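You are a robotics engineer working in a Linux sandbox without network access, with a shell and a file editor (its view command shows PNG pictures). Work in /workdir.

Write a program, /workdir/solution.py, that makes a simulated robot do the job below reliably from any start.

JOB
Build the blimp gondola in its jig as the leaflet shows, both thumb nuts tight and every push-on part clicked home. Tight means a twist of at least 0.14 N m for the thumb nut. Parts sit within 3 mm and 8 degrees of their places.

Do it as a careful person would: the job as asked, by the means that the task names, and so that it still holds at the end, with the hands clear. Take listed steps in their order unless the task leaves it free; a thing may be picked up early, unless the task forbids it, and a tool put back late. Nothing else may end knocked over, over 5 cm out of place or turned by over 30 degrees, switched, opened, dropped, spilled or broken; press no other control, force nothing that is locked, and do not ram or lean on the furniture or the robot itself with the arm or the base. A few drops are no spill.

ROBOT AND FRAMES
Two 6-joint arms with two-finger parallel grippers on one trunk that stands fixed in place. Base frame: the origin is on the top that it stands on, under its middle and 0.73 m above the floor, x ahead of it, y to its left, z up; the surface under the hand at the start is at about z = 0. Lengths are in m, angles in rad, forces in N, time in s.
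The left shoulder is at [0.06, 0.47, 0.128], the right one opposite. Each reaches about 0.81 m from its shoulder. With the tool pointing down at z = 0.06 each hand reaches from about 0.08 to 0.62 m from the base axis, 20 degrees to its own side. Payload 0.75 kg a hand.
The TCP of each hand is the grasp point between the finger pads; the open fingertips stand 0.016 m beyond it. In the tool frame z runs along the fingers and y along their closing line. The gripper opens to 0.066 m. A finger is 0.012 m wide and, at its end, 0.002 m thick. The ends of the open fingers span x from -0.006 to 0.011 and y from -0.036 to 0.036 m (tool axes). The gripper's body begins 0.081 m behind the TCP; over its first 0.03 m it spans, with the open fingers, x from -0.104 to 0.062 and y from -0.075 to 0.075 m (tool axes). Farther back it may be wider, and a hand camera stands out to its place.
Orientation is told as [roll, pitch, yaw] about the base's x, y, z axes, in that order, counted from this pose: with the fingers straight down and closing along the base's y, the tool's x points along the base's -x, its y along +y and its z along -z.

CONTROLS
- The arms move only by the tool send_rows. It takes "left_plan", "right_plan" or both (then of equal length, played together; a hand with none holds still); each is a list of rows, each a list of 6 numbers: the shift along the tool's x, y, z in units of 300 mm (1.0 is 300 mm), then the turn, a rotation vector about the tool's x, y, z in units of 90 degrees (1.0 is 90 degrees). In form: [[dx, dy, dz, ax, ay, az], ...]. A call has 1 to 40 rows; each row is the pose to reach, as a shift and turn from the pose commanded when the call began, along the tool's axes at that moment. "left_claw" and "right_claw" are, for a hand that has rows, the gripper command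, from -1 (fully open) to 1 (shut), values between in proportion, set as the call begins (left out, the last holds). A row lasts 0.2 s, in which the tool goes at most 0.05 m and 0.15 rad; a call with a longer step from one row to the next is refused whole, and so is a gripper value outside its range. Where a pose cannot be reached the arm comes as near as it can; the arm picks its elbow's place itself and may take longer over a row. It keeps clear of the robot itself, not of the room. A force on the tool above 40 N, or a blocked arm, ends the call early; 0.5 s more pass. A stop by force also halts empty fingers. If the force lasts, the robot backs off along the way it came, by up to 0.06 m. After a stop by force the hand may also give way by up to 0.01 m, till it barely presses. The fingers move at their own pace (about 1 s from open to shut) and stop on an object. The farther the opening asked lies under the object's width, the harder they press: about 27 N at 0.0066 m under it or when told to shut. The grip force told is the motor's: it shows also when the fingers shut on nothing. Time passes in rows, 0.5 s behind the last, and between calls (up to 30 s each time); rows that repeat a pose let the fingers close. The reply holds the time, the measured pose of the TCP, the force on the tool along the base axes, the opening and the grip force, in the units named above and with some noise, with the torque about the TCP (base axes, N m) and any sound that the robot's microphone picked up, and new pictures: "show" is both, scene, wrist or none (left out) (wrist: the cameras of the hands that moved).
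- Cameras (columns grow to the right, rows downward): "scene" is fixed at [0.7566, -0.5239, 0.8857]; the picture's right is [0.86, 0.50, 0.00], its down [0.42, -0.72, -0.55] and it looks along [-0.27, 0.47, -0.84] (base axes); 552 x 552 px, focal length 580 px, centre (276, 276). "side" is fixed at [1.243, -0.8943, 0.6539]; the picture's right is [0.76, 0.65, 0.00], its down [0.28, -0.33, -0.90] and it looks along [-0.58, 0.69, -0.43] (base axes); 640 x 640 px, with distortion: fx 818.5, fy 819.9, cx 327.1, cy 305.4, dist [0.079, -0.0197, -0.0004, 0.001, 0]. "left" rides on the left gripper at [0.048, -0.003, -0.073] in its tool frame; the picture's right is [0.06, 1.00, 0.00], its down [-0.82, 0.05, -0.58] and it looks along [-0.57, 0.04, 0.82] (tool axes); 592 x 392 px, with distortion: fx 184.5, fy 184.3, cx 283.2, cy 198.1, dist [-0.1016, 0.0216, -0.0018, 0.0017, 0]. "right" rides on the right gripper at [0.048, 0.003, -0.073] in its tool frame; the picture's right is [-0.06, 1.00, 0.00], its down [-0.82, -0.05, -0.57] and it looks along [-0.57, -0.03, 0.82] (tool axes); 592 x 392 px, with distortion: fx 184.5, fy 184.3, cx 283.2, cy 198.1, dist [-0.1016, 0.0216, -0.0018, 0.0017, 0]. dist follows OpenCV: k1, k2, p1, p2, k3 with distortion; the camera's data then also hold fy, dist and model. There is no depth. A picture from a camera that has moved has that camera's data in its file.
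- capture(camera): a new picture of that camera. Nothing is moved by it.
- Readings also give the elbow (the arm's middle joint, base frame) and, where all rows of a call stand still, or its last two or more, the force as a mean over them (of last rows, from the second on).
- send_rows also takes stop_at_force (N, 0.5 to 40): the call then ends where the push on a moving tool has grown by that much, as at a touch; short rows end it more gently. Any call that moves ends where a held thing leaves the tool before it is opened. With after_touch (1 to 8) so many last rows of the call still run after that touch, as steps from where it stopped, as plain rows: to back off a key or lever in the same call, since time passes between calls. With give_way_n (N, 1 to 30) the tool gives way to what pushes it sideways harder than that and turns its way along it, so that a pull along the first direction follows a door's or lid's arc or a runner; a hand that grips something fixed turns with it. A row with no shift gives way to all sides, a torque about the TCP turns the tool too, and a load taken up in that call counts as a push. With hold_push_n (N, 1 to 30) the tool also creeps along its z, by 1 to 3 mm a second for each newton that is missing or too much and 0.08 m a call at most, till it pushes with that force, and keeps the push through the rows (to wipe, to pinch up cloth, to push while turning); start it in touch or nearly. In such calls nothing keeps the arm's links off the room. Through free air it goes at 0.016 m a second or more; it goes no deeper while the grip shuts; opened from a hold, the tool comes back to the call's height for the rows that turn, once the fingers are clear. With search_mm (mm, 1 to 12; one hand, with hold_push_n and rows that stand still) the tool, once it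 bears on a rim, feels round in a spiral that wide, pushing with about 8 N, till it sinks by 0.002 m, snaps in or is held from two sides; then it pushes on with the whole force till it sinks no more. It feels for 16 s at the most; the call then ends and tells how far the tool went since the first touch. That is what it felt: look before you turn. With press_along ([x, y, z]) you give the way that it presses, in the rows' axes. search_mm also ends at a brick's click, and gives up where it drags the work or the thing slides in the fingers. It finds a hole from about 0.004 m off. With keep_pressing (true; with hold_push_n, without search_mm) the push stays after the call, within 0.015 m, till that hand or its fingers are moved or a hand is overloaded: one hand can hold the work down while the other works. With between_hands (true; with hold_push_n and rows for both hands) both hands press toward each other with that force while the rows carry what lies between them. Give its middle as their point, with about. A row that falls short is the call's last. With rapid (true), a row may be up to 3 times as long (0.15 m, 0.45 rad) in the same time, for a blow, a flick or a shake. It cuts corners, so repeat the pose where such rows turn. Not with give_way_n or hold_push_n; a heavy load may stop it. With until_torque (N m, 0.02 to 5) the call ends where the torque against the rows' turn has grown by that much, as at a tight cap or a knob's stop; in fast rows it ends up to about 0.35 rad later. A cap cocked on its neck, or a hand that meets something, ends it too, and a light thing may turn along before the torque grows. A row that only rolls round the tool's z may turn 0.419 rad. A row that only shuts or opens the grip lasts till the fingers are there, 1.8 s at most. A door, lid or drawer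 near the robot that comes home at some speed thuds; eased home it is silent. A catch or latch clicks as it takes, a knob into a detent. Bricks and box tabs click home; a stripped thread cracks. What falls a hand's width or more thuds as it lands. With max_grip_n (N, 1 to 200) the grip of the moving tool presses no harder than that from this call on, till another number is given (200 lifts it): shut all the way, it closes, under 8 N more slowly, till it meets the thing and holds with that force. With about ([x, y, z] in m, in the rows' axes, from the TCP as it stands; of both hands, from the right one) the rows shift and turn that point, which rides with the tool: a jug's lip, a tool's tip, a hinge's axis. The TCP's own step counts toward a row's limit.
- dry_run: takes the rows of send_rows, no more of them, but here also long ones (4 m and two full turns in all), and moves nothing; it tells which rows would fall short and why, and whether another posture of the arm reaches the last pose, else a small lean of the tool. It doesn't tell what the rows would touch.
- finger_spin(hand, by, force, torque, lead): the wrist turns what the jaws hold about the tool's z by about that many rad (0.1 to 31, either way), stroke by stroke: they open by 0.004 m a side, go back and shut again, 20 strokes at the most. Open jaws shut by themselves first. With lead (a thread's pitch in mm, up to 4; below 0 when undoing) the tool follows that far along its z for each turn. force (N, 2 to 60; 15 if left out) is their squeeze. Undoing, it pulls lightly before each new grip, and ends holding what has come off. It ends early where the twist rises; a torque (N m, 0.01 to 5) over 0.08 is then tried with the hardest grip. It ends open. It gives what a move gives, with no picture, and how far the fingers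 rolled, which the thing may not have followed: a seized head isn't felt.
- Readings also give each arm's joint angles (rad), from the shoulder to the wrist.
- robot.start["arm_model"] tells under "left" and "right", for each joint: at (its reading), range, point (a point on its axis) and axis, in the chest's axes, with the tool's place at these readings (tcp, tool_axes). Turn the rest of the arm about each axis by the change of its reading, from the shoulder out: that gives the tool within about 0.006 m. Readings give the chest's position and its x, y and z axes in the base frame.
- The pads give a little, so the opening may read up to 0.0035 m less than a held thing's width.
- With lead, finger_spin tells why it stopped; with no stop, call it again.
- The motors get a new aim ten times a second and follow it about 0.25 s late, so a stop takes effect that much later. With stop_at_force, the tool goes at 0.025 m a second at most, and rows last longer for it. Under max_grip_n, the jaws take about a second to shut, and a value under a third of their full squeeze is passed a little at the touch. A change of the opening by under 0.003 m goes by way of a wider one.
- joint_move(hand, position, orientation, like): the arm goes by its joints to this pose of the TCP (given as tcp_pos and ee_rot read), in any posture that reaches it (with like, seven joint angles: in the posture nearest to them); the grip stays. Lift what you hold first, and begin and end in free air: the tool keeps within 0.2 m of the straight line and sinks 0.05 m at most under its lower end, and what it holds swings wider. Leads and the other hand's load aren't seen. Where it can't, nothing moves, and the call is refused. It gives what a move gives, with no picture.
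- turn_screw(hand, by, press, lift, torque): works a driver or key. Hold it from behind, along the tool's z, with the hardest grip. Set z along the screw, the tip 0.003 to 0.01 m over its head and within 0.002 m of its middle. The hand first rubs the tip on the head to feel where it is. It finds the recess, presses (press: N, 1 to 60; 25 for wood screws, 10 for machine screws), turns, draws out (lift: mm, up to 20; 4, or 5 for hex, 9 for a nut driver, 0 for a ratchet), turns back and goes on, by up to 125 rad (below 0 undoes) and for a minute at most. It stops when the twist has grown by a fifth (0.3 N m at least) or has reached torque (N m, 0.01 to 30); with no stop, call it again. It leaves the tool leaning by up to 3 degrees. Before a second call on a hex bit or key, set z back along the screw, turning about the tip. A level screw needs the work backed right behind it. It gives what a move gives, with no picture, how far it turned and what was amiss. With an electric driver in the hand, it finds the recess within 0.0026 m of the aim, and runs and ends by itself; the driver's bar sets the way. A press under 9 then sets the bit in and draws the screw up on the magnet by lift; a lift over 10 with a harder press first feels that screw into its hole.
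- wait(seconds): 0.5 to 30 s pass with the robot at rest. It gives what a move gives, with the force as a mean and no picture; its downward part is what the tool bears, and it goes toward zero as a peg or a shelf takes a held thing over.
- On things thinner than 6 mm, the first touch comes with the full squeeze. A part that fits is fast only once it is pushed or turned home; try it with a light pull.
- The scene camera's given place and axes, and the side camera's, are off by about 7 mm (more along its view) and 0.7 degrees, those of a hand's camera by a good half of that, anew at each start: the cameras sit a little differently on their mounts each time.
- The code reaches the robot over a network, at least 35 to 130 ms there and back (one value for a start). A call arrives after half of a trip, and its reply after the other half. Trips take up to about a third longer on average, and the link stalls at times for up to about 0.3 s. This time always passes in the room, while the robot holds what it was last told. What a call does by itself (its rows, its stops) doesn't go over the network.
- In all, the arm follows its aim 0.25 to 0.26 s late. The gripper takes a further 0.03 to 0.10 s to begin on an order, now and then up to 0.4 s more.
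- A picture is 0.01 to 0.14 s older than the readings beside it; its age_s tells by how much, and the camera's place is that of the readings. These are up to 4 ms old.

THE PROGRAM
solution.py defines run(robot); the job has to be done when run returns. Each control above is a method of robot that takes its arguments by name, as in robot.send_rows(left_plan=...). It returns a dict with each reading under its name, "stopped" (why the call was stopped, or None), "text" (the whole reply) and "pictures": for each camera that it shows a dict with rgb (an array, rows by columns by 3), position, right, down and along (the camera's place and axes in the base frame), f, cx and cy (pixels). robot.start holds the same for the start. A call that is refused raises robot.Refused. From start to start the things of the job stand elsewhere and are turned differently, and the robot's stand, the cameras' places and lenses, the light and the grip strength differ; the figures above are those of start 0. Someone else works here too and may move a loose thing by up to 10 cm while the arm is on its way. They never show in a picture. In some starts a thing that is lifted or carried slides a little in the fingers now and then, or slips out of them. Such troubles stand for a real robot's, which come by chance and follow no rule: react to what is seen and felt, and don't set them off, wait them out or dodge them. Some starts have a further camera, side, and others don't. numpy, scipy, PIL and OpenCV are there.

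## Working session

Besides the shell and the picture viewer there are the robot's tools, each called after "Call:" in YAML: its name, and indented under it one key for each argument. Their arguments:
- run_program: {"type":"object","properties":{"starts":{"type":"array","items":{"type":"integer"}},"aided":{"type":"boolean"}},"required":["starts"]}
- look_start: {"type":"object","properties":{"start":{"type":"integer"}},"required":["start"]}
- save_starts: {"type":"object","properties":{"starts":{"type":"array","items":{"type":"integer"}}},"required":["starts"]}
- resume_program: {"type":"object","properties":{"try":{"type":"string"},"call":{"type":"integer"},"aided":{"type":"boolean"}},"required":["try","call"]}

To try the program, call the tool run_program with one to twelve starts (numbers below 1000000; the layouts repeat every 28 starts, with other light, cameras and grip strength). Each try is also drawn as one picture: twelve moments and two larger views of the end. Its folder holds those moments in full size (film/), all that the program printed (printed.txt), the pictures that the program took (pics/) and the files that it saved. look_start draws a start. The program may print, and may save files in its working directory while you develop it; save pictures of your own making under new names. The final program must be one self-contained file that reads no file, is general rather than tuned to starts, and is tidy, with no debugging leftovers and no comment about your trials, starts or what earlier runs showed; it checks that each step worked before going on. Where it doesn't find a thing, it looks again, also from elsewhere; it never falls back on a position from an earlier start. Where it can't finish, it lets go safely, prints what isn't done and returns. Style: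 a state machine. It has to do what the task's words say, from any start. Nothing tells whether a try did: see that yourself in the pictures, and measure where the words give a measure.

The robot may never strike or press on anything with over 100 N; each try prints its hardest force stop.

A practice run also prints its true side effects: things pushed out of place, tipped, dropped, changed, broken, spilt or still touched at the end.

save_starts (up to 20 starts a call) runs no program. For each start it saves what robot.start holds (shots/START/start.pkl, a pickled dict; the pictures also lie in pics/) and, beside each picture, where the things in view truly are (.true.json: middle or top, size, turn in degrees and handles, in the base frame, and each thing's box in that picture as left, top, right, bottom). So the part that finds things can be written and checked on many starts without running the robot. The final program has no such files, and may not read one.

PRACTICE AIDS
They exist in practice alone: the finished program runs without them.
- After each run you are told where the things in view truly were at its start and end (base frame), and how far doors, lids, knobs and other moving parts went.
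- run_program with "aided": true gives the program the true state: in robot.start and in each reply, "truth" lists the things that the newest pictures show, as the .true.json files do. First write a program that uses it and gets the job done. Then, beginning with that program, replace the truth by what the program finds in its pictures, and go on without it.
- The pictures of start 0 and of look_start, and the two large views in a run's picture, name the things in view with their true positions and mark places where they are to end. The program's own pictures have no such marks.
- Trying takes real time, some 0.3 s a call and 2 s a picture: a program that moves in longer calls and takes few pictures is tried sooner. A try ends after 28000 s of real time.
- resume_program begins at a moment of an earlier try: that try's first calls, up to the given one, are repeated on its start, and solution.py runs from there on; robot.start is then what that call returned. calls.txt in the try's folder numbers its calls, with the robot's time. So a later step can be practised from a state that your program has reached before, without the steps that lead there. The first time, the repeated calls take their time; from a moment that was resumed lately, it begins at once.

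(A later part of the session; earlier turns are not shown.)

```bash
cd /workdir; cat src/i_planning.py src/j_arm.py
```

```text
PAD = np.array([0.0023, 0.0, 0.012])
TIP_CORNERS = np.array([(-0.003, 0, 0.016), (0.008, 0, 0.016)])
LEANS = np.radians([-36, -29, -22, -15, -8, 0, 8, 15, 22, 29, 36, 43, 50])
FULL_OPENING = 0.066
HOVER = 0.04

Hold = collections.namedtuple("Hold", "x y z heading width cost fits", defaults=(0.0, True))
HOLDS = {
    "hull": [Hold(x, 0, 10, 0, 56, abs(x + 3) / 15) for x in (-33, -18, -3, 12, 27)],
    "battery": [Hold(x, 0, 13, 0, 34, abs(x) / 10) for x in (-12, 0, 12)] + [Hold(0, 0, 8, 90, 62, 4, False)],
    "slug": [Hold(0, 0, 20, 0, 14)],
    "spacer": [Hold(0, 0, 6, 0, 14)],
    "boom": [Hold(0, 0, 5, 90, 12)] + [Hold(0, s * y, 3, 90, 12, y / 40) for s in SIDES for y in (20, 48, 70)]
            + [Hold(0, s * 100, 14, a, 8, 2 + abs(a) / 15, False) for s in SIDES for a in (-30, -15, 0, 15, 30)],
    "board": [Hold(x, 0, 2, 0, 50, abs(x) / 10) for x in (-15, 0, 15)] + [Hold(0, 0, 4, 90, 32, 2)],
    "nut": [Hold(0, 0, 3, 0, 22)],
    "fin": [Hold(-3, 0, 6, 0, 6)],
    "camera": [Hold(0, 0, 10, 0, 24), Hold(2, 0, 17, 0, 24, 0.5), Hold(3, 0, 15, 90, 26, 2)],
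    "gyro": [Hold(0, 0, 10, 0, 26), Hold(0, 0, 10, 90, 16, 0.5)],
    "green pod": [Hold(0, 0, 4, 0, 24), Hold(0, 0, 17, 0, 18, 1)],
    "duct": [Hold(0, 0, 10, 0, 58)],
    "black propeller": [Hold(0, 0, 9, a, 14, abs(a - 90) / 90) for a in (0, 45, 90, 135)],
}
HOLDS.update({"radio": HOLDS["gyro"], "red pod": HOLDS["green pod"], "orange propeller": HOLDS["black propeller"]})
Move = collections.namedtuple("Move", "hand grasp source target final")


class Grasp:
    """A pose of the tool in a part's axes, leaning about the closing line, with its lowest tip at the hold's height."""

    def __init__(self, hold, flipped, lean):
        rotation = aimed(np.zeros(3), np.radians(hold.heading) + flipped * np.pi, lean)[:3, :3]
        position = np.array([hold.x, hold.y, hold.z]) * MM
        position -= np.r_[(rotation @ PAD)[:2], (TIP_CORNERS @ rotation[2]).min()]
        self.tool, self.hold, self.lean, self.width = frame(rotation, position), hold, lean, hold.width * MM
        self.opening = min(self.width + 0.013, FULL_OPENING)
        self.cost = hold.cost + (lean / 0.55) ** 2 + 0.5 * (lean < 0)


def grasps_of(kind):
    flips = (0, 1) if period(kind) > np.pi else (0,)
    return [Grasp(hold, flipped, lean) for hold in HOLDS[kind] for flipped in flips for lean in LEANS]


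def equivalents(spacing):
    """The turns about the vertical that leave a part as good as it was."""
    return np.array([flat(0, 0, yaw) for yaw in np.arange(0, 2 * np.pi - 0.01, spacing or np.pi / 12)])


def tool_costs(world, space, hand, tools, opening, lift=0.0):
    """How awkward each of many tool poses is; infinite where the arm can't hold it or come down to it."""
    flat_tools = tools.reshape(-1, 4, 4)
    above = flat_tools.copy()
    above[:, 2, 3] += HOVER
    joints, higher = world.joints_for(hand, flat_tools), world.joints_for(hand, above)
    costs = np.full(len(joints), np.inf)
    rows = np.flatnonzero(within_limits(joints) & within_limits(higher) & (np.abs(joints - higher).max(1) < 0.6))
    for some in np.array_split(rows, 1 + len(rows) // 2000):
        q, lifted = joints[some], flat_tools[some].copy()
        lifted[:, 2, 3] += lift
        room = space.room_for(hand, q, lifted, *hand_points(opening))
        strain = (np.maximum(0.8 - q[:, 2], 0) / 0.3) ** 2 + (np.maximum(0.6 - q[:, 4], 0) / 0.3) ** 2
        costs[some] = np.array([np.inf, 2.5, 0.6, 0.0])[room] + strain + 0.3 * q[:, 3] ** 2 + 0.02 * q[:, 5] ** 2
    return costs.reshape(tools.shape[:-2])


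def grasp_costs(world, space, grasps, poses, spacing, lift=lambda grasp: 0.0):
    """Cost of each hand and grasp on a part at each pose, and the part's equivalent pose that gives it."""
    turned = np.asarray(poses)[:, None] @ equivalents(spacing)
    costs = np.array([[tool_costs(world, space, hand, turned @ grasp.tool, grasp.opening, lift(grasp))
                       for grasp in grasps] for hand in HANDS])
    return np.moveaxis(costs.min(-1), -1, 0), turned, np.moveaxis(costs.argmin(-1), -1, 0)


def resting_places(space, thing, mat):
    """Poses on the free mat at which a part can be put down for a new grasp."""
    free = cv2.distanceTransform(np.uint8((space.heights == 0) & mat), cv2.DIST_L2, 3) * MM
    yaws = np.arange(0, max(period(thing.kind), 1e-3), np.pi / 12 if thing.shape.radius > 0.05 else np.pi / 8)
    poses = np.array([flat(x, y, yaw) for x in np.arange(0.24, 0.62, 0.02) for y in np.arange(-0.4, 0.45, 0.02) for yaw in yaws])
    outline = thing.shape.points[::1 + len(thing.shape.points) // 150]
    cells = map_cells(np.einsum("nij,pj->npi", poses[:, :3, :3], outline) + poses[:, None, :3, 3])
    gaps = free[cells[..., 1], cells[..., 0]].min(1)
    return poses[gaps > 0.01], np.maximum(0.025 - gaps[gaps > 0.01], 0) * 100


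def plan_moves(world, spaces, thing, goal, spacing, mat, shunned=()):
    """The cheapest moves that bring a part to its goal, by way of the table where one grasp can't do it."""
    with_it, without_it = spaces
    grasps = grasps_of(thing.kind)
    own = np.array([[grasp.cost + 3 * sum(np.abs(grasp.tool - move.grasp.tool).max() < 0.15 for move in shunned
                                          if move.hand == hand) for grasp in grasps] for hand in HANDS])
    first = grasp_costs(world, with_it, grasps, [thing.pose], period(thing.kind))
    last = grasp_costs(world, without_it, grasps, [goal], spacing, lambda grasp: shortfall(thing.kind, grasp))
    last[0][:, :, [not grasp.hold.fits for grasp in grasps]] = np.inf

    def move(start, i, end, j):
        costs = start[0][i] + own + end[0][j]
        h, g = np.unravel_index(costs.argmin(), costs.shape)
        return Move(HANDS[h], grasps[g], start[1][i, start[2][i, h, g]], end[1][j, end[2][j, h, g]], end is last)

    plans = [((first[0] + own + last[0]).min(), [move(first, 0, last, 0)])]
    if plans[0][0] > REGRASP_COST + 1.5 and thing.kind != "fin":
        places, tight = resting_places(without_it, thing, mat)
        some = RANDOM.permutation(len(places))[:60000 // len(grasps) // len(equivalents(period(thing.kind))) * 4]
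        between = grasp_costs(world, without_it, grasps, places[some], period(thing.kind))
        costs, toll = between[0].reshape(len(some), -1), REGRASP_COST + tight[some]
        there = (costs + (first[0] + own).ravel()).min(1) + toll
        onward = (costs + (last[0] + own).ravel()).min(1)
        i = (there + onward).argmin()
        plans.append((there[i] + onward[i], [move(first, 0, between, i), move(between, i, last, 0)]))
        near, far = np.argsort(there)[:150], np.argsort(onward + toll)[:150]
        twice = np.array([there[k] + (costs[k] + own.ravel() + costs[far]).min(1) + toll[far] + onward[far] for k in near])
        i, j = near[twice.argmin() // len(far)], far[twice.argmin() % len(far)]
        plans.append((twice.min(), [move(first, 0, between, i), move(between, i, between, j), move(between, j, last, 0)]))
    cost, moves = min(plans, key=lambda plan: plan[0])
    return cost, moves if np.isfinite(cost) else []


REGRASP_COST = 3.0


def shortfall(kind, grasp):
    """How far above its place a part must be let go so that the fingertips stay off the hull."""
    return max(0.0, 0.0095 - grasp.hold.z * MM) if kind == "boom" and abs(grasp.hold.y) < 35 else 0.0
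PARKED = np.array([0.0, -0.45, 1.65, 0.0, 1.6, 0.0])
STIFFNESS = np.array([250.0, 245.0, 310.0, 110.0, 110.0, 110.0])
SAG = np.radians([[0, 0, 0], [2.6, 2.2, 0.9], [0, 1.25, 0.5], [0, 0, 0], [0, 0, 0.8], [0, 0, 0]])
DEAD_BAND = np.radians([0.12, 0.13, 0.1, 0.12, 0.14, 0.13])


def command_for(hand, joints, way=0.0):
    """What soft joints must be told to end at these angles, each coming in the given way (-1 to 1)."""
    elbow, wrist, tool = links(hand, joints)
    sag = SAG @ np.diff([SHOULDERS[hand], elbow, wrist, tool[:3, 3]], axis=0) @ [np.cos(joints[0]), np.sin(joints[0]), 0]
    return joints - sag + way * (DEAD_BAND + 0.52 * np.abs(sag))


def jacobian(hand, joints):
    tool = forward(hand, joints)
    return np.transpose([twist_between(tool, forward(hand, joints + step)) for step in np.eye(6) * 1e-5]) / 1e-5


class Setback(Exception):
    """Something didn't go as it should, and the step has to be taken up anew."""


class Arm:
    """Moves one arm, and keeps track of the joint angles that it was last told."""

    def __init__(self, robot, world, hand):
        self.robot, self.world, self.hand = robot, world, hand
        self.command, self.anchored, self.trim = command_for(hand, self.joints()), False, np.zeros(3)

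    def joints(self):
        return solve(self.hand, tool_in(self.world.reading, self.hand))

    def tool(self):
        return self.world.tool(self.hand)

    def width(self):
        return self.world.reading[self.hand + "_grip_width"]

    def load(self):
        return next((thing for thing in self.world.things if thing.hand == self.hand), None)

    def call(self, control, **arguments):
        reply = getattr(self.robot, control)(**arguments)
        self.world.note(reply)
        return reply

    def anchor(self):
        """Rows are relative, so after a stop or a push the command is pinned down by an absolute move."""
        self.command = command_for(self.hand, self.joints())
        pose = forward(self.hand, self.command)
        self.call("joint_move", hand=self.hand, position=pose[:3, 3].tolist(),
                  orientation=Rotation.from_matrix(pose[:3, :3] @ TOOL_DOWN).as_euler("xyz").tolist(),
                  like=list(self.world.reading[self.hand + "_joint angles"]))
        self.anchored = True

    def play(self, path, opening=None, **options):
        """Commands these joint angles row by row."""
        if opening is not None:
            options[self.hand + "_claw"] = float(np.clip(1 - 2 * opening / FULL_OPENING, -1, 1))
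        while True:
            start, before, rows = inverse(forward(self.hand, self.command)), self.joints(), []
            for joints in path[:40]:
                twist = twist_between(np.eye(4), start @ forward(self.hand, joints))
                if np.linalg.norm(twist[:3]) > 2.6:
                    break
                rows.append(np.r_[twist[3:] / 0.3, twist[:3] / (np.pi / 2)].tolist())
            self.command, path, was = path[len(rows) - 1], path[len(rows):], self.command
            shown = {} if not path else {"show": "none"}
            reply = self.call("send_rows", **{self.hand + "_plan": rows, **options, **shown})
            if reply["stopped"] or "hold_push_n" in options:
                self.command, self.anchored = was + self.joints() - before, False
            if reply["stopped"] and "hold_push_n" not in options:
                raise Setback(f"the {self.hand} arm was stopped: {reply['stopped']}")
            if not path:
                return reply

    def riding(self, opening):
        """Points on the hand and on what it holds, with the room that each needs."""
        points, grades = hand_points(opening)
        thing = self.load()
        if thing is not None:
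            more = apply(thing.pose, thing.shape.points[::1 + len(thing.shape.points) // 200])
            points, grades = np.vstack([points, more]), np.r_[grades, np.ones(len(more), int)]
        return points, grades

    def travel(self, space, goal, opening=None, **options):
        """Goes to joint angles by the lowest arch that clears everything."""
        if not self.anchored:
            self.anchor()
        start, (points, grades) = self.joints(), self.riding(opening or self.width())

        def lifted(joints, height):
            while apply(forward(self.hand, joints), points)[:, 2].min() < height and joints[1] > -1.0:
                joints = joints - [0, 0.02, 0, 0, 0, 0]
            return joints

        for height in (0.09, 0.11, 0.13, 0.16, 0.2, 0.25, 0.3, 0.36):
            first, second = lifted(start, height), lifted(goal, height)
            way = np.array(rows_between(self.hand, first, second, 0.008, 0.04))
            lower = way + [0, 0.025, 0, 0, 0, 0]
            tools = np.array([forward(self.hand, joints) for joints in lower])
            if tools[:, 2, 3].min() > height - 0.04 and space.room_for(self.hand, lower, tools, points, grades).min() == 3:
                break
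        self.trim = np.zeros(3)
        corners = [self.command, command_for(self.hand, first, np.sign(first - start)), command_for(self.hand, second),
                   command_for(self.hand, goal, np.sign(goal - second))]
        path = [joints for a, b, step in zip(corners, corners[1:], (0.03, 0.045, 0.025))
                for joints in rows_between(self.hand, a, b, step) + [b]]
        return self.play(path + path[-1:], opening, **options)

    def follow(self, commands, **options):
        path, last = [], self.command
        for joints in commands:
            path, last = path + rows_between(self.hand, last, joints), joints
        return self.play(path, **options)

    def glide(self, pose, step=0.008, free=True, **options):
        """Goes straight to a pose of the tool; in free air it learns by how much it misses."""
        if not self.anchored:
            self.anchor()
        here, start = self.tool(), self.joints()
        twist = twist_between(here, pose)
        count = int(max(np.linalg.norm(twist[3:]) / step, np.linalg.norm(twist[:3]) / 0.05)) + 1
        way = self.world.joints_for(self.hand, np.array([nudged(here, twist * k / count) for k in range(count + 1)]))
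        slopes = jacobian(self.hand, start)
        trim = np.linalg.solve(slopes.T @ slopes + 0.05 ** 2 * np.eye(6), slopes[3:].T @ self.trim)
        commands = [command_for(self.hand, start + change, np.clip(change / 0.001, -1, 1)) + trim for change in way[1:] - way[0]]
        reply = self.follow(commands + commands[-1:], **options)
        if free:
            self.trim += 0.35 * np.clip(pose[:3, 3] - self.tool()[:3, 3], -0.003, 0.003)
        return reply

    def miss(self, pose):
        """How far the tool is from a pose, sideways and in height."""
        offset = pose[:3, 3] - self.tool()[:3, 3]
        return np.hypot(*offset[:2]), abs(offset[2])

    def set_fingers(self, opening, **options):
        return self.play([self.command] * 6, opening, **options)

    def press(self, force, hold=3, **options):
        """Bends the soft joints just so that the tool pushes straight down without tipping."""
        joints = self.joints()
        bend = jacobian(self.hand, joints)[5] * -force / STIFFNESS
        pushing = command_for(self.hand, joints, np.sign(bend) * 0.4) + bend
        return self.follow(list(np.linspace(self.command, pushing, int(force / 2.5) + 2)[1:]) + [pushing] * hold, **options)

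    def relax(self, **options):
        """Takes all push off the tool."""
        if not self.anchored:
            self.anchor()
        resting = command_for(self.hand, self.joints(), [0, 0.5, 0, 0, 0, 0])
        return self.follow(list(np.linspace(self.command, resting, 4)[1:]) + [resting], **options)

    def search(self, force, **options):
        """Feels for the hole whose rim the part bears on."""
        down = -forward(self.hand, self.command)[2, :3]
        return self.play([self.command] * 8, hold_push_n=force, press_along=down.tolist(), search_mm=4, **options)
```

```bash
cd /workdir; cat src/f_finding.py src/k_stock.py; cat dev/harness.py dev/mk.py dev/lk.py dev/build.py dev/sv.py
```

```text
CONTRASTS = TINTS - TINTS[0]
TURNS = {"slug": 0, "spacer": 0, "nut": 0, "duct": 0, "red pod": 0, "green pod": 0, "battery": np.pi, "gyro": np.pi,
         "radio": np.pi, "black propeller": np.pi, "orange propeller": np.pi}
RANDOM = np.random.default_rng(0)


def period(kind):
    """The turn after which a thing looks the same again; 0 for a round one."""
    return TURNS.get(kind, 2 * np.pi)


def on_grid(view, camera, height, cell):
    """A grid over the table at a height: its places, their pixels, and which are in the picture."""
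    places = np.dstack(np.meshgrid(np.arange(0.18, 0.8, cell), np.arange(-0.62, 0.66, cell), height))
    pixels = view.project(camera, places)
    sight = places - camera[:3, 3]
    far = np.linalg.norm(sight, axis=2)
    return places, pixels, view.inside(pixels, 2) & (sight @ camera[:3, 2] > 0.45 * far) & (far < view.focal[0] / 380)


def off_mat(view, camera):
    """How each pixel's tint differs from that of the mat round about it."""
    if view.off_mat is None:
        tints = view.tints(0.5)
        _, pixels, seen = on_grid(view, camera, 0.0, 0.01)
        hues = sample(tints, pixels)[seen][:, 1:]
        hue = TINTS[0, 1:]
        for spread in (0.15, 0.1, 0.08):
            hue = np.average(hues, 0, np.exp(-((hues - hue) ** 2).sum(1) / spread ** 2) + 1e-9)
        weight = np.exp(-((tints[..., 1:] - hue) ** 2).sum(2, keepdims=True) / 0.1 ** 2).astype(np.float32) + 1e-9
        weighted = np.dstack([tints * weight, weight])
        local = cv2.GaussianBlur(weighted, (0, 0), 7) + 0.02 * weighted.mean((0, 1))
        view.off_mat = tints - local[..., :3] / local[..., 3:]
    return view.off_mat


def foreign(differences):
    """Near 1 for pixels that are not mat, near 0 for the mat and its shadows."""
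    size = (differences ** 2) @ np.float32([0.15, 1, 1])
    return size ** 2 / (size ** 2 + 0.2 ** 4)


def covered(view, camera, bodies):
    """The pixels that the bodies take up."""
    mask = np.zeros(view.rgb.shape[:2], np.uint8)
    for shape, pose in bodies:
        for solid in shape.solids:
            corners = apply(pose, solid.corners)
            if ((corners - camera[:3, 3]) @ camera[:3, 2] > 0.01).all():
                cv2.fillConvexPoly(mask, cv2.convexHull(np.round(view.project(camera, corners)).astype(np.int32)), 1)
    return mask


def grown(mask, radius):
    size = 2 * int(radius) + 1
    return cv2.dilate(mask, cv2.getStructuringElement(cv2.MORPH_ELLIPSE, (size, size)))


def plan_view(shape, yaw, cell):
    """The contrast to the mat that a thing shows from above, its footprint, and a band of mat round it."""
    fine, blur = cell / 2, 0.3 * np.median(shape.points[:, 2]) + 0.004
    half = int((np.linalg.norm(shape.points[:, :2], axis=1).max() + blur) / cell) + 4
    colours = np.zeros((4 * half + 2,) * 2, np.uint8)
    for solid in sorted(shape.solids, key=lambda solid: solid.corners[:, 2].max()):
        corners = np.round((solid.corners @ rot_z(yaw).T)[:, :2] / fine + 2 * half + 0.5).astype(np.int32)
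        cv2.fillConvexPoly(colours, cv2.convexHull(corners), PALETTE.index(solid.colour))
    footprint = np.float32(colours > 0)
    band = grown(footprint, blur / fine + 6) - grown(footprint, blur / fine)
    return [cv2.resize(image, None, fx=0.5, fy=0.5, interpolation=cv2.INTER_AREA)
            for image in (CONTRASTS[colours], footprint, band)]


def candidates(view, camera, kind, known, count):
    """Places on the table that look like a thing, leaving out the pixels that are known."""
    shape = SHAPES[kind]
    cell = 0.003 if shape.radius < 0.05 else 0.006
    places, pixels, seen = on_grid(view, camera, 0.7 * np.median(shape.points[:, 2]) + 0.002, cell)
    if not seen.any():
        return []
    x, y, width, height = cv2.boundingRect(seen.astype(np.uint8))
    places, pixels, seen = (grid[y:y + height, x:x + width] for grid in (places, pixels, seen))
    image = sample(off_mat(view, camera) * (1 - known[..., None]), pixels) * seen[..., None]
    power, other = (image ** 2).sum(2), foreign(image)
    yaws = np.arange(0, max(period(kind), 1e-3), min(np.pi / 4, 3 * cell / shape.radius))
    scores = []
    for yaw in yaws:
        contrast, footprint, band = plan_view(shape, yaw, cell)
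        product = sum(cv2.filter2D(image[..., k], -1, contrast[..., k]) for k in range(3))
        alike = 2 * product / (cv2.filter2D(power, -1, footprint) + (contrast ** 2).sum())
        apart = cv2.filter2D(other, -1, footprint / footprint.sum() - 1.5 * band / band.sum())
        scores.append(0.3 * alike + 0.8 * apart if kind == "duct" else alike + 0.3 * apart)
    best, which = np.max(scores, 0), np.argmax(scores, 0)
    peaks = (best == grown(best, 5)) & (best > max(0.3, 0.5 * best.max())) & seen
    order = np.argsort(-best[peaks])[:count]
    return [flat(x, y, yaws[k]) for (x, y, _), k in zip(places[peaks][order], which[peaks][order])]


def best_twist(view, edges, rows, points, camera, pivot, covariance, tries):
    """The twist about the pivot, drawn from the covariance, that lays some edge points best on the picture."""
    pixels, slopes = view.slopes(camera, points)
    flow = np.concatenate([np.cross((points - pivot)[:, :, None], slopes, axis=1), slopes], 1)
    mean, spread, score = np.zeros(6), covariance, 0.0
    for share in (1.0, 0.5, 0.3, 0.2):
        wobble = np.sqrt(np.einsum("nik,ij,njk->", flow, spread, flow) / len(rows))
        twists = RANDOM.multivariate_normal(mean, spread, int(tries * share), check_valid="ignore")
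        twists[0] = mean
        blur = 0.6 if wobble < 3 else 1.2 if wobble < 6 else 2.5 if wobble < 12 else 4.0
        scores = agreement(view, edges, pixels + np.tensordot(twists, flow, (1, 1)), blur, rows).mean(1)
        elite = twists[np.argsort(-scores)[:10]]
        mean, spread, score = elite[0], 0.7 * np.cov(elite.T) + 0.05 * spread, scores.max()
    return mean, score


def flat_doubt(shift, yaw):
    """Covariance of a thing that stands on a level surface."""
    return np.diag([1e-4, 1e-4, yaw, shift, shift, 2e-5]) ** 2


def colour_fit(view, camera, body, others):
    """How well the pixels where a body should show have its colours."""
    spots = np.argwhere(covered(view, camera, [body]))[:, ::-1]
    spots = spots[::max(1, len(spots) // 300)]
    if not len(spots):
        return 0.0
    _, _, colour, owner = cast([body] + others, camera[:3, 3], view.rays(camera, spots))
    fits = likeness(off_mat(view, camera)[spots[:, 1], spots[:, 0]], CONTRASTS[colour])[owner == 0]
    return fits.mean() if len(fits) else 0.0


def crowding(view, camera, body, known):
    """The share of the pixels just outside a body that are neither mat nor known."""
    mask = covered(view, camera, [body])
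    band = (grown(mask, 5) > grown(mask, 2)) & (known == 0)
    return foreign(off_mat(view, camera)[band]).mean() if band.any() else 0.0


def in_line(camera, shape, pose, bodies):
    """The bodies that may show before or behind a thing."""
    sight = unit(pose[:3, 3] - camera[:3, 3])
    return [(other, place) for other, place in bodies
            if np.linalg.norm(np.cross(apply(place, other.centre) - camera[:3, 3], sight)) < other.radius + 2 * shape.radius]


def match(view, camera, kind, pose, others, known, shift=0.005):
    """The pose near a guess at which a standing thing fits the picture best, and how well (0 to 1)."""
    shape = SHAPES[kind]
    others = in_line(camera, shape, pose, others)

    def refined(guess, scale):
        edges = Edges(view, camera, [(shape, guess)] + others, [0], spacing=3 if shape.radius < 0.05 else 6)
        rows = np.flatnonzero(edges.clear)
        if len(rows) < 6:
            return 0.0, guess
        doubt = flat_doubt(shift * scale, scale * min(0.25, shift / shape.radius) * (period(kind) > 0))
        twist, score = best_twist(view, edges, rows, edges.places([guess])[rows], camera, guess[:3, 3], doubt, 200)
        return score, nudged(guess, twist * [0, 0, 1, 1, 1, 0])

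    def rated(score, guess):
        return (score + colour_fit(view, camera, (shape, guess), others)) / 2, guess

    first, pose = refined(pose, 1.0)
    if first < 0.15:
        return 0.0, pose
    step = np.pi if shape.radius > 0.05 else np.pi / 4
    turned = [refined(pose @ flat(0, 0, yaw), 0.7) for yaw in np.arange(step, period(kind) - 0.1, step)]
    likely = sorted([(first, pose)] + turned, key=lambda pair: -pair[0])[:3]
    score, pose = max((rated(*refined(guess, 0.3)) for _, guess in likely), key=lambda pair: pair[0])
    return score - 0.6 * crowding(view, camera, (shape, pose), known), pose


def discover(view, camera, kinds, bodies):
    """Finds things of these kinds among the known bodies: a list of score, kind and pose."""
    found, kinds, bodies = [], list(kinds), list(bodies)
    for smallest, least in ((0.07, 0.45), (0.0, 0.62), (0.0, 0.4)):
        known = grown(covered(view, camera, bodies), 1)
        offers = [(*match(view, camera, kind, pose, bodies, known), kind)
                  for kind in sorted(set(kinds)) if SHAPES[kind].radius > smallest
                  for pose in candidates(view, camera, kind, known, kinds.count(kind) + 3)]
        for score, pose, kind in sorted(offers, key=lambda offer: -offer[0]):
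            mask = covered(view, camera, [(SHAPES[kind], pose)]) > 0
            if score > least and kind in kinds and known[mask].mean() < 0.5:
                found.append((score, kind, pose))
                kinds.remove(kind)
                bodies.append((SHAPES[kind], pose))
                known[mask] = 1
    return found


def find_leaflet(view, camera):
    """The pose of the leaflet's lower edge: paper behind it, mat before it and beyond its ends."""
    along = np.linspace(-0.205, 0.205, 21)
    paper = [(-0.485 * z, y, z) for z in (0.008, 0.04) for y in np.r_[along, 3 * [-0.205, 0.205]]]
    mat = [(x, y, 0) for x in (0.008, 0.02) for y in along] + [(0, s * y, 0) for s in SIDES for y in np.linspace(0.22, 0.25, 6)]
    points, signs = np.array(paper + mat), np.r_[np.ones(len(paper)), -np.ones(len(mat))]
    other = cv2.GaussianBlur(foreign(off_mat(view, camera)), (0, 0), 1.5) - 0.5
    places = RANDOM.uniform([0.15, -0.3, -0.7], [0.5, 0.35, 0.7], (20000, 3))
    for spread in (1.0, 0.5, 0.25, 0.1, 0.0):
        c, s = np.cos(places[:, 2:]), np.sin(places[:, 2:])
        pixels = view.project(camera, np.dstack([places[:, :1] + c * points[:, 0] - s * points[:, 1],
                                                 places[:, 1:2] + s * points[:, 0] + c * points[:, 1],
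                                                 0 * c + points[:, 2]]))
        scores = (sample(other, pixels) * view.inside(pixels) * signs).mean(1)
        places = places[np.argsort(-scores)[:20]].repeat(50, 0) + RANDOM.normal(0, [0.006, 0.03, 0.04], (1000, 3)) * spread
    return 2 * scores.max(), flat(*places[0])
Shot = collections.namedtuple("Shot", "source picture reading")
GRID_CELL = 0.004
LOOKALIKES = ("spacer", "black propeller")


def sights(world, shots):
    """For each shot the world at that time, the view, and the camera's pose as it is known now."""
    for shot in shots:
        earlier, view = world.at(shot.reading), View(shot.picture)
        yield earlier, shot.source, view, earlier.camera(shot.source, view)


def ratings(world, shots, things):
    """How well each of these things fits the pictures that show it best; None where none shows it."""
    votes = [[] for _ in things]
    for earlier, source, view, camera in sights(world, shots):
        known = grown(covered(view, camera, earlier.bodies(source)), 1)
        for thing, tally in zip(things, votes):
            middle = apply(thing.pose, thing.shape.centre)
            scale = view.focal[0] / np.linalg.norm(middle - camera[:3, 3])
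            if scale > 380 and view.inside(view.project(camera, middle), 8):
                body, others = (thing.shape, thing.pose), in_line(camera, thing.shape, thing.pose, earlier.bodies(source, thing))
                edges = Edges(view, camera, [body] + others, [0], spacing=3)
                rows = np.flatnonzero(edges.clear)
                if len(rows) >= 8:
                    shifts = np.array(list(itertools.product((-1, 0, 1), repeat=2)))[:, None]
                    outline = agreement(view, edges, edges.pixels[rows] + shifts, 0.6, rows).mean(1).max()
                    score = (outline + colour_fit(view, camera, body, others)) / 2 - 0.6 * crowding(view, camera, body, known)
                    tally.append((len(rows), score))
    best = [np.array(sorted(tally, reverse=True)[:4]) for tally in votes]
    return [np.average(tally[:, 1], weights=tally[:, 0]) if len(tally) else None for tally in best]


def missing(world, kit):
    return list((collections.Counter(kit) - collections.Counter(thing.kind for thing in world.things)).elements())


def assign(world, kit, offers, scores):
    """Gives each missing kind one of the places offered, so that all together fit best."""
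    kinds, places = missing(world, kit), []
    table = np.zeros((len(kinds), len(offers)))
    chosen = {}
    for offer, score in sorted(zip(offers, scores), key=lambda pair: -(pair[1] or 0)):
        spot = offer.pose[:2, 3]
        if (score or 0) > 0.3 and all(thing.shape.gap((inverse(thing.pose) @ offer.pose)[:3, 3]) > 0.003 for thing in world.things):
            near = [k for k, place in enumerate(places) if np.linalg.norm(place - spot) < 0.018]
            places += [] if near else [spot]
            column = near[0] if near else len(places) - 1
            for row in np.flatnonzero([kind == offer.kind for kind in kinds]):
                table[row, column] = table[row, column] or score
                chosen.setdefault((row, column), offer)
    for cell in zip(*linear_sum_assignment(table ** 2, maximize=True)):
        if cell in chosen:
            thing = chosen[cell]
            world.put(thing, thing.pose, flat_doubt(0.002, 0.05 * (period(thing.kind) > 0)))


def take_stock(world, shots, kit, suspects):
    """Looks in the pictures for what is missing from the kit, and for better places for doubtful things."""
    doubtful = [thing for thing, rating in zip(suspects, ratings(world, shots, suspects))
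                if (rating or 0) < 0.62 or thing.kind in LOOKALIKES]
    for thing in doubtful:
        world.forget(thing)
    for large in (True, False):
        kinds = [kind for kind in missing(world, kit) if (SHAPES[kind].radius > 0.04) == large]
        offers = [thing for thing in doubtful if thing.kind in kinds]
        for earlier, source, view, camera in sights(world, shots if kinds else ()):
            bodies = earlier.bodies(source)
            known = grown(covered(view, camera, bodies), 1)
            for kind in sorted(set(kinds)):
                for guess in candidates(view, camera, kind, known, kinds.count(kind) + 2):
                    if sum(np.linalg.norm(offer.pose[:2, 3] - guess[:2, 3]) < 0.012 for offer in offers if offer.kind == kind) < 4:
                        score, pose = match(view, camera, kind, guess, bodies, known)
                        offers += [Thing(kind, pose)] if score > 0.35 else []
        if offers:
            assign(world, kit, offers, ratings(world, shots, offers))


def chart(world, shots):
    """Maps of the mat, and of the likely height of whatever else takes up the table."""
    bare = blocked = False
    for earlier, source, view, camera in sights(world, shots):
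        places, pixels, seen = on_grid(view, camera, 0.0, GRID_CELL)
        hidden = sample(grown(covered(view, camera, earlier.bodies(source)), 3), pixels) > 0
        other = sample(foreign(off_mat(view, camera)), pixels)
        bare, blocked = bare | (seen & ~hidden & (other < 0.3)), blocked | (seen & ~hidden & (other > 0.6))
    for thing in world.things:
        bare |= thing.shape.gap(apply(inverse(thing.pose), places)) < 0.01
    bare |= (cv2.morphologyEx(np.uint8(bare), cv2.MORPH_CLOSE, np.ones((7, 7))) > 0) & ~blocked
    clutter = cv2.morphologyEx(np.uint8(blocked & ~bare), cv2.MORPH_OPEN, np.ones((3, 3)))
    heights = np.minimum(cv2.distanceTransform(clutter, cv2.DIST_L2, 3) * 3 * GRID_CELL, 0.06) / MM
    x, y = (places[0, 0, :2] - MAP_ORIGIN) / MM
    return [cv2.warpAffine(grid, np.array([[GRID_CELL / MM, 0, x], [0, GRID_CELL / MM, y]]), MAP_SIZE[::-1]).astype(kind)
            for grid, kind in ((np.uint8(bare), bool), (heights, np.int16))]
"""dev only: logs calls and looks"""
import pickle,time,copyreg,sys,os,io,resource,traceback,numpy as np,cv2
np.set_printoptions(precision=2,suppress=True,linewidth=200)
G={};N=[0];T=[0.]
def note(*a):
    with open('log.txt','a') as f: print(f'[{N[0]} {T[0]:.0f}s]',*a,file=f)
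class P(pickle.Pickler):
    def persistent_id(s,o):
        if type(o).__name__=='Shape': return ('shape',next(k for k,v in G['SHAPES'].items() if v is o))
        if type(o).__name__=='Rob': return ('robot',)
        if isinstance(o,type) and G.get(o.__name__) is o and o.__name__!='Rotation': return ('cls',o.__name__)
        if isinstance(o,np.ndarray) and o.ndim==3 and o.dtype==np.uint8 and o.shape[2]==3: return ('png',cv2.imencode('.png',o)[1].tobytes())
        if isinstance(o,np.ndarray) and o.size>5e5:
            import zlib;return ('z',zlib.compress(o.tobytes(),1),str(o.dtype),o.shape)
class U(pickle.Unpickler):
    robot=None
    def persistent_load(s,p):
        if p[0]=='shape': return G['SHAPES'][p[1]]
        if p[0]=='robot': return s.robot
        if p[0]=='cls': return G[p[1]]
        if p[0]=='z':
            import zlib;return np.frombuffer(zlib.decompress(p[1]),p[2]).reshape(p[3]).copy()
        return cv2.imdecode(np.frombuffer(p[1],np.uint8),1)
def dump(o,fn):
    os.makedirs(os.path.dirname(fn) or '.',exist_ok=True)
    with open(fn,'wb') as f: P(f).dump(o)
def load(fn,robot=None):
    u=U(open(fn,'rb'));u.robot=robot;return u.load()
STD=('time_s','chest','left_','right_','left j','right j')
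class Rob:
    def __init__(s,r): s.r=r;s.start=r.start;s.Refused=r.Refused
    def __getattr__(s,k):
        f=getattr(s.r,k)
        def g(**a):
            r=f(**a);N[0]+=1;T[0]=r.get('time_s',T[0])
            h=a.get('hand') or ('left' if 'left_plan' in a else 'right' if 'right_plan' in a else None)
            ex=[l for l in r['text'].split('\n') if l.strip() and not l.startswith(STD) and 'picture' not in l[:30]]
            o={x:(len(v) if x.endswith('plan') else round(v,3) if isinstance(v,float) else v) for x,v in a.items() if x not in('position','orientation','like','press_along','hand')}
            note('   ',k,' '.join(f'{x}={v}' for x,v in o.items()),*([np.array(r[h+'_tcp_pos'])*1e3,'F',r.get(h+'_mean force',r[h+'_wrist_force']),'w',round(r[h+'_grip_width']*1e3,1),r[h+'_grasp_force']] if h else []),*(['STOP',r['stopped']] if r.get('stopped') else []),*ex)
            return r
        return g
def wrap(g,main=None):
    G.update(g);W=g['World'];ob=W.observe
    def observe(s,source,view):
        rd=s.reading;s.reading={k:v for k,v in rd.items() if k!='pictures'}
        pic=dict(rgb=view.rgb.astype(np.uint8),f=view.focal[0],fy=view.focal[1],cx=view.middle[0]+.5,cy=view.middle[1]+.5,dist=view.dist,right=view.told[:3,0],down=view.told[:3,1],along=view.told[:3,2],position=view.told[:3,3])
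        dump((s,source,pic),f'looks/{N[0]:04d}_{source}.pkl');s.reading=rd
        c0=s.camera(source,view);sc=ob(s,source,view);c=s.camera(source,view);j=g['twist_between'](c0,c)
        near=sorted(sc,key=lambda t:np.linalg.norm(s.where(t)[:3,3]-c[:3,3]))
        note('  look',source,'jump %.2fdeg %.1fmm'%(np.degrees(np.linalg.norm(j[:3])),np.linalg.norm(j[3:])*1e3),' '.join(f'{t.kind[:7]}:{sc[t]:.2f}' for t in near[:9]))
        return sc
    W.observe=observe;run=main or g['run']
    def wrapped(robot):
        try: run(Rob(robot))
        except Exception: note(traceback.format_exc());print(traceback.format_exc()[-1500:])
        print('calls',N[0],'t',T[0],'cpu',round(time.process_time()),'MB',round(resource.getrusage(0).ru_maxrss/1e3))
    return wrapped
# mk.py UNTIL [RESUME try call] [extra.py]
import sys,build
build.make();a=sys.argv[1:]
ex=open(a.pop()).read() if a and a[-1].endswith('.py') else ''
open('/workdir/solution.py','w').write(build.text()+"\n\nimport sys;sys.path.insert(0,'/workdir/dev')\nimport harness\nfrom harness import note\n"+f"UNTIL={(a or [None])[0]!r};RESUME={(a[1],int(a[2])) if len(a)>1 else None}\n"+open('/workdir/dev/tail.py').read()+ex+"\nrun=harness.wrap(globals(),main)\n")
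from sv import *
import core,harness,glob,sys,json
harness.G.update(vars(core))
def looks(run): return sorted(glob.glob(glob.glob(f'/workdir/runs/{run}*')[0]+'/looks/*.pkl')) if not run[-1].isdigit() or True else None
def R(n,s): return f'/workdir/runs/{n:03d}_start{s}'
def look(n,s,call,obs=True):
    W,src,pic=harness.load(glob.glob(R(n,s)+f'/looks/{call:04d}_*')[0]);v=View(pic);sc=W.observe(src,v) if obs else None
    return W,src,v,sc
def crop(W,src,v,at,w=50,k=4,raw=False):
    cam=W.camera(src,v);p=v.project(cam,np.asarray(at)[None])[0];b=W.bodies(src)
    return draw(v,cam,b,[] if raw else range(len(W.things)),k,(*p,w))
def th(W,kind,i=0): return [t for t in W.things if t.kind==kind][i]
def mid(W,t): return apply(W.where(t),t.shape.centre)
def ck(n,s,call=None):
    fs=sorted(glob.glob(R(n,s)+'/ck/*.pkl'));return harness.load(fs[-1] if call is None else R(n,s)+f'/ck/{call:04d}.pkl')[0]
def why(W,space,kind,pose,spacing,top=6):
    out=[]
    for h in HANDS:
        for g in grasps_of(kind):
            for e in equivalents(spacing):
                T=pose@e@g.tool;q=W.joints_for(h,T);q2=W.joints_for(h,raised(T,HOVER))
                if within_limits(q) and within_limits(q2):
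                    P,G=hand_points(g.opening);X=apply(T,P);c=np.clip(map_cells(X),0,np.array(MAP_SIZE[::-1])-1)
                    m=(X[:,2]-HEADROOM[G])/MM-space.layers[G,c[:,1],c[:,0]];i=m.argmin()
                    out.append((m[i],h,g.hold[:4],round(np.degrees(g.lean)),round(np.degrees(yaw_of(e))),P[i]*1e3 if i<len(P) else 'arm',X[i]*1e3,q))
    print(len(out),'reachable',sum(o[0]>0 for o in out),'free')
    for o in sorted(out,key=lambda o:-o[0])[:top]: print(round(o[0],1),*o[1:])
import glob,sys
HEAD=open('/workdir/src/_head.py').read()
def text(upto='z'):
    return HEAD+''.join('\n\n'+open(f).read() for f in sorted(glob.glob('/workdir/src/[a-z]_*.py')) if f.split('/')[-1][0]<=upto)
def make(upto='z',path='/workdir/dev/core.py'): open(path,'w').write(text(upto))
if __name__=='__main__': make(*sys.argv[1:])
from core import *
import pickle
np.set_printoptions(precision=2,suppress=True,linewidth=200)
def draw(view,cam,bodies,wanted=None,k=2,box=None,spacing=3):
    e=Edges(view,cam,bodies,range(len(bodies)) if wanted is None else wanted,spacing)
    im=view.rgb.astype(np.uint8);o=np.zeros(2)
    if box is not None:
        x,y,w=[int(v) for v in box];im=cv2.copyMakeBorder(im,400,400,400,400,0)[y-w+400:y+w+400,x-w+400:x+w+400];o=np.array([x-w,y-w])
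    im=cv2.resize(im,None,fx=k,fy=k,interpolation=cv2.INTER_CUBIC)
    for p,c in zip(e.pixels,e.clear):
        cv2.circle(im,tuple(int(v) for v in np.round(((p-o+.5)*k-.5)*8)),8,(255,0,255) if c else (0,255,255),-1,cv2.LINE_AA,3)
    return im
def save(fn,T,cols):
    T=list(T)
    while len(T)%cols: T.append(T[0]*0)
    cv2.imwrite(fn,np.vstack([np.hstack(T[i:i+cols]) for i in range(0,len(T),cols)])[...,::-1])
def rows6(view,cam,X,across,pivot):
    px,sl=view.slopes(cam,X);a=np.einsum('nij,nj->ni',sl,across);return px,np.c_[np.cross(X-pivot,a),a]
rng=np.random.default_rng(0)
def coarse(view,cam,bodies,wanted,sig):
    sig=np.array(sig,float);piv=cam[:3,3]+cam[:3,2]*0.085
    for blur,n in((4,1500),(2.5,500),(1.5,300)):
        e=Edges(view,cam,bodies,wanted,5,1.5);r=np.flatnonzero(e.clear)
        if len(r)<10: return cam
        X=e.places([b[1] for b in bodies])[r];px,sl=view.slopes(cam,X);piv=cam[:3,3]+cam[:3,2]*0.085
        J=np.concatenate([np.cross((X-piv)[:,:,None],sl,axis=1),sl],1)
        m=np.zeros(6);C=np.diag(sig**2)
        for it in range(3):
            x=rng.multivariate_normal(m,C,n//(1+it));x[0]=m
            s=agreement(view,e,px-np.einsum('kj,nji->kni',x,J),blur,r).mean(1)
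            el=x[np.argsort(-s)[:15]];m=el[:6].mean(0);C=np.cov(el.T)*1.2+np.diag((sig*.1)**2)
        cam=frame(None,piv+m[3:])@frame(turn(m[:3]))@frame(None,-piv)@cam;sig=sig*.4
    return cam
def fine(view,cam,bodies,wanted,reaches=(4,2.5,2)):
    for reach in reaches:
        e=Edges(view,cam,bodies,wanted);X=e.places([b[1] for b in bodies])
        px,G=rows6(view,cam,X,e.across,cam[:3,3]);off,q=find_edges(view,e,px,reach);x=np.zeros(6);G=-G
        for sc in(reach/2,reach/3,.6,.5):
            r=off-G@x;w=q/(1+(r/sc)**2)**2
            H=(G.T*w)@G+np.diag([1/.05**2]*3+[1/.005**2]*3);x=np.linalg.solve(H,(G.T*w)@off)
        cam=nudged(cam,x)
    return cam,w.sum()/len(w),len(w),np.sqrt(np.diag(np.linalg.inv(H)))
def survey():
    L=pickle.load(open('/workdir/runs/006_start2/log.pkl','rb'))
    return [dict(i=i,tag=tag,h=list(r['pictures'])[0],pic=list(r['pictures'].values())[0],r={k:v for k,v in r.items() if k!='pictures'}) for i,(tag,cmd,r) in enumerate(L) if r['pictures']]
def findobj(views,shape,pose,others,sig=(.008,.008,3.),spin=True):
    """grid search of one upright object in several calibrated views"""
    best=[]
    for yaw in (yaw_of(pose)+np.arange(0,2*np.pi,np.pi/18) if spin else [yaw_of(pose)]):
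        P=flat(*pose[:2,3],yaw,pose[2,3]);g=np.arange(-sig[0],sig[0]+1e-4,.0012);D=np.array([(a,b,0) for a in g for b in g]);s=0
        for v,cam in views:
            e=Edges(v,cam,[(shape,P)]+others,[0]);r=np.flatnonzero(e.clear)
            if len(r)<5: continue
            px,sl=v.slopes(cam,e.places([P])[r]);s=s+agreement(v,e,px+np.einsum('kj,nji->kni',D,sl),1.2,r).mean(1)
        best.append((s.max()/len(views),shifted(P,D[s.argmax()])))
    return max(best,key=lambda t:t[0])
def toolpose(r,h): return frame(Rotation.from_euler('xyz',r[h+'_ee_rot']).as_matrix()@TOOL_DOWN,r[h+'_tcp_pos'])
def fingers(d,cam,v,off=(0,0,0)):
    h=d['h']
    if h=='scene': return []
    T=cam@inverse(v.told)@toolpose(d['r'],h);w=d['r'][h+'_grip_width']/2
    return [(F,T@frame(None,np.array([0,s*w,0])+off)) for F,s in zip(FINGERS,SIDES)]
```

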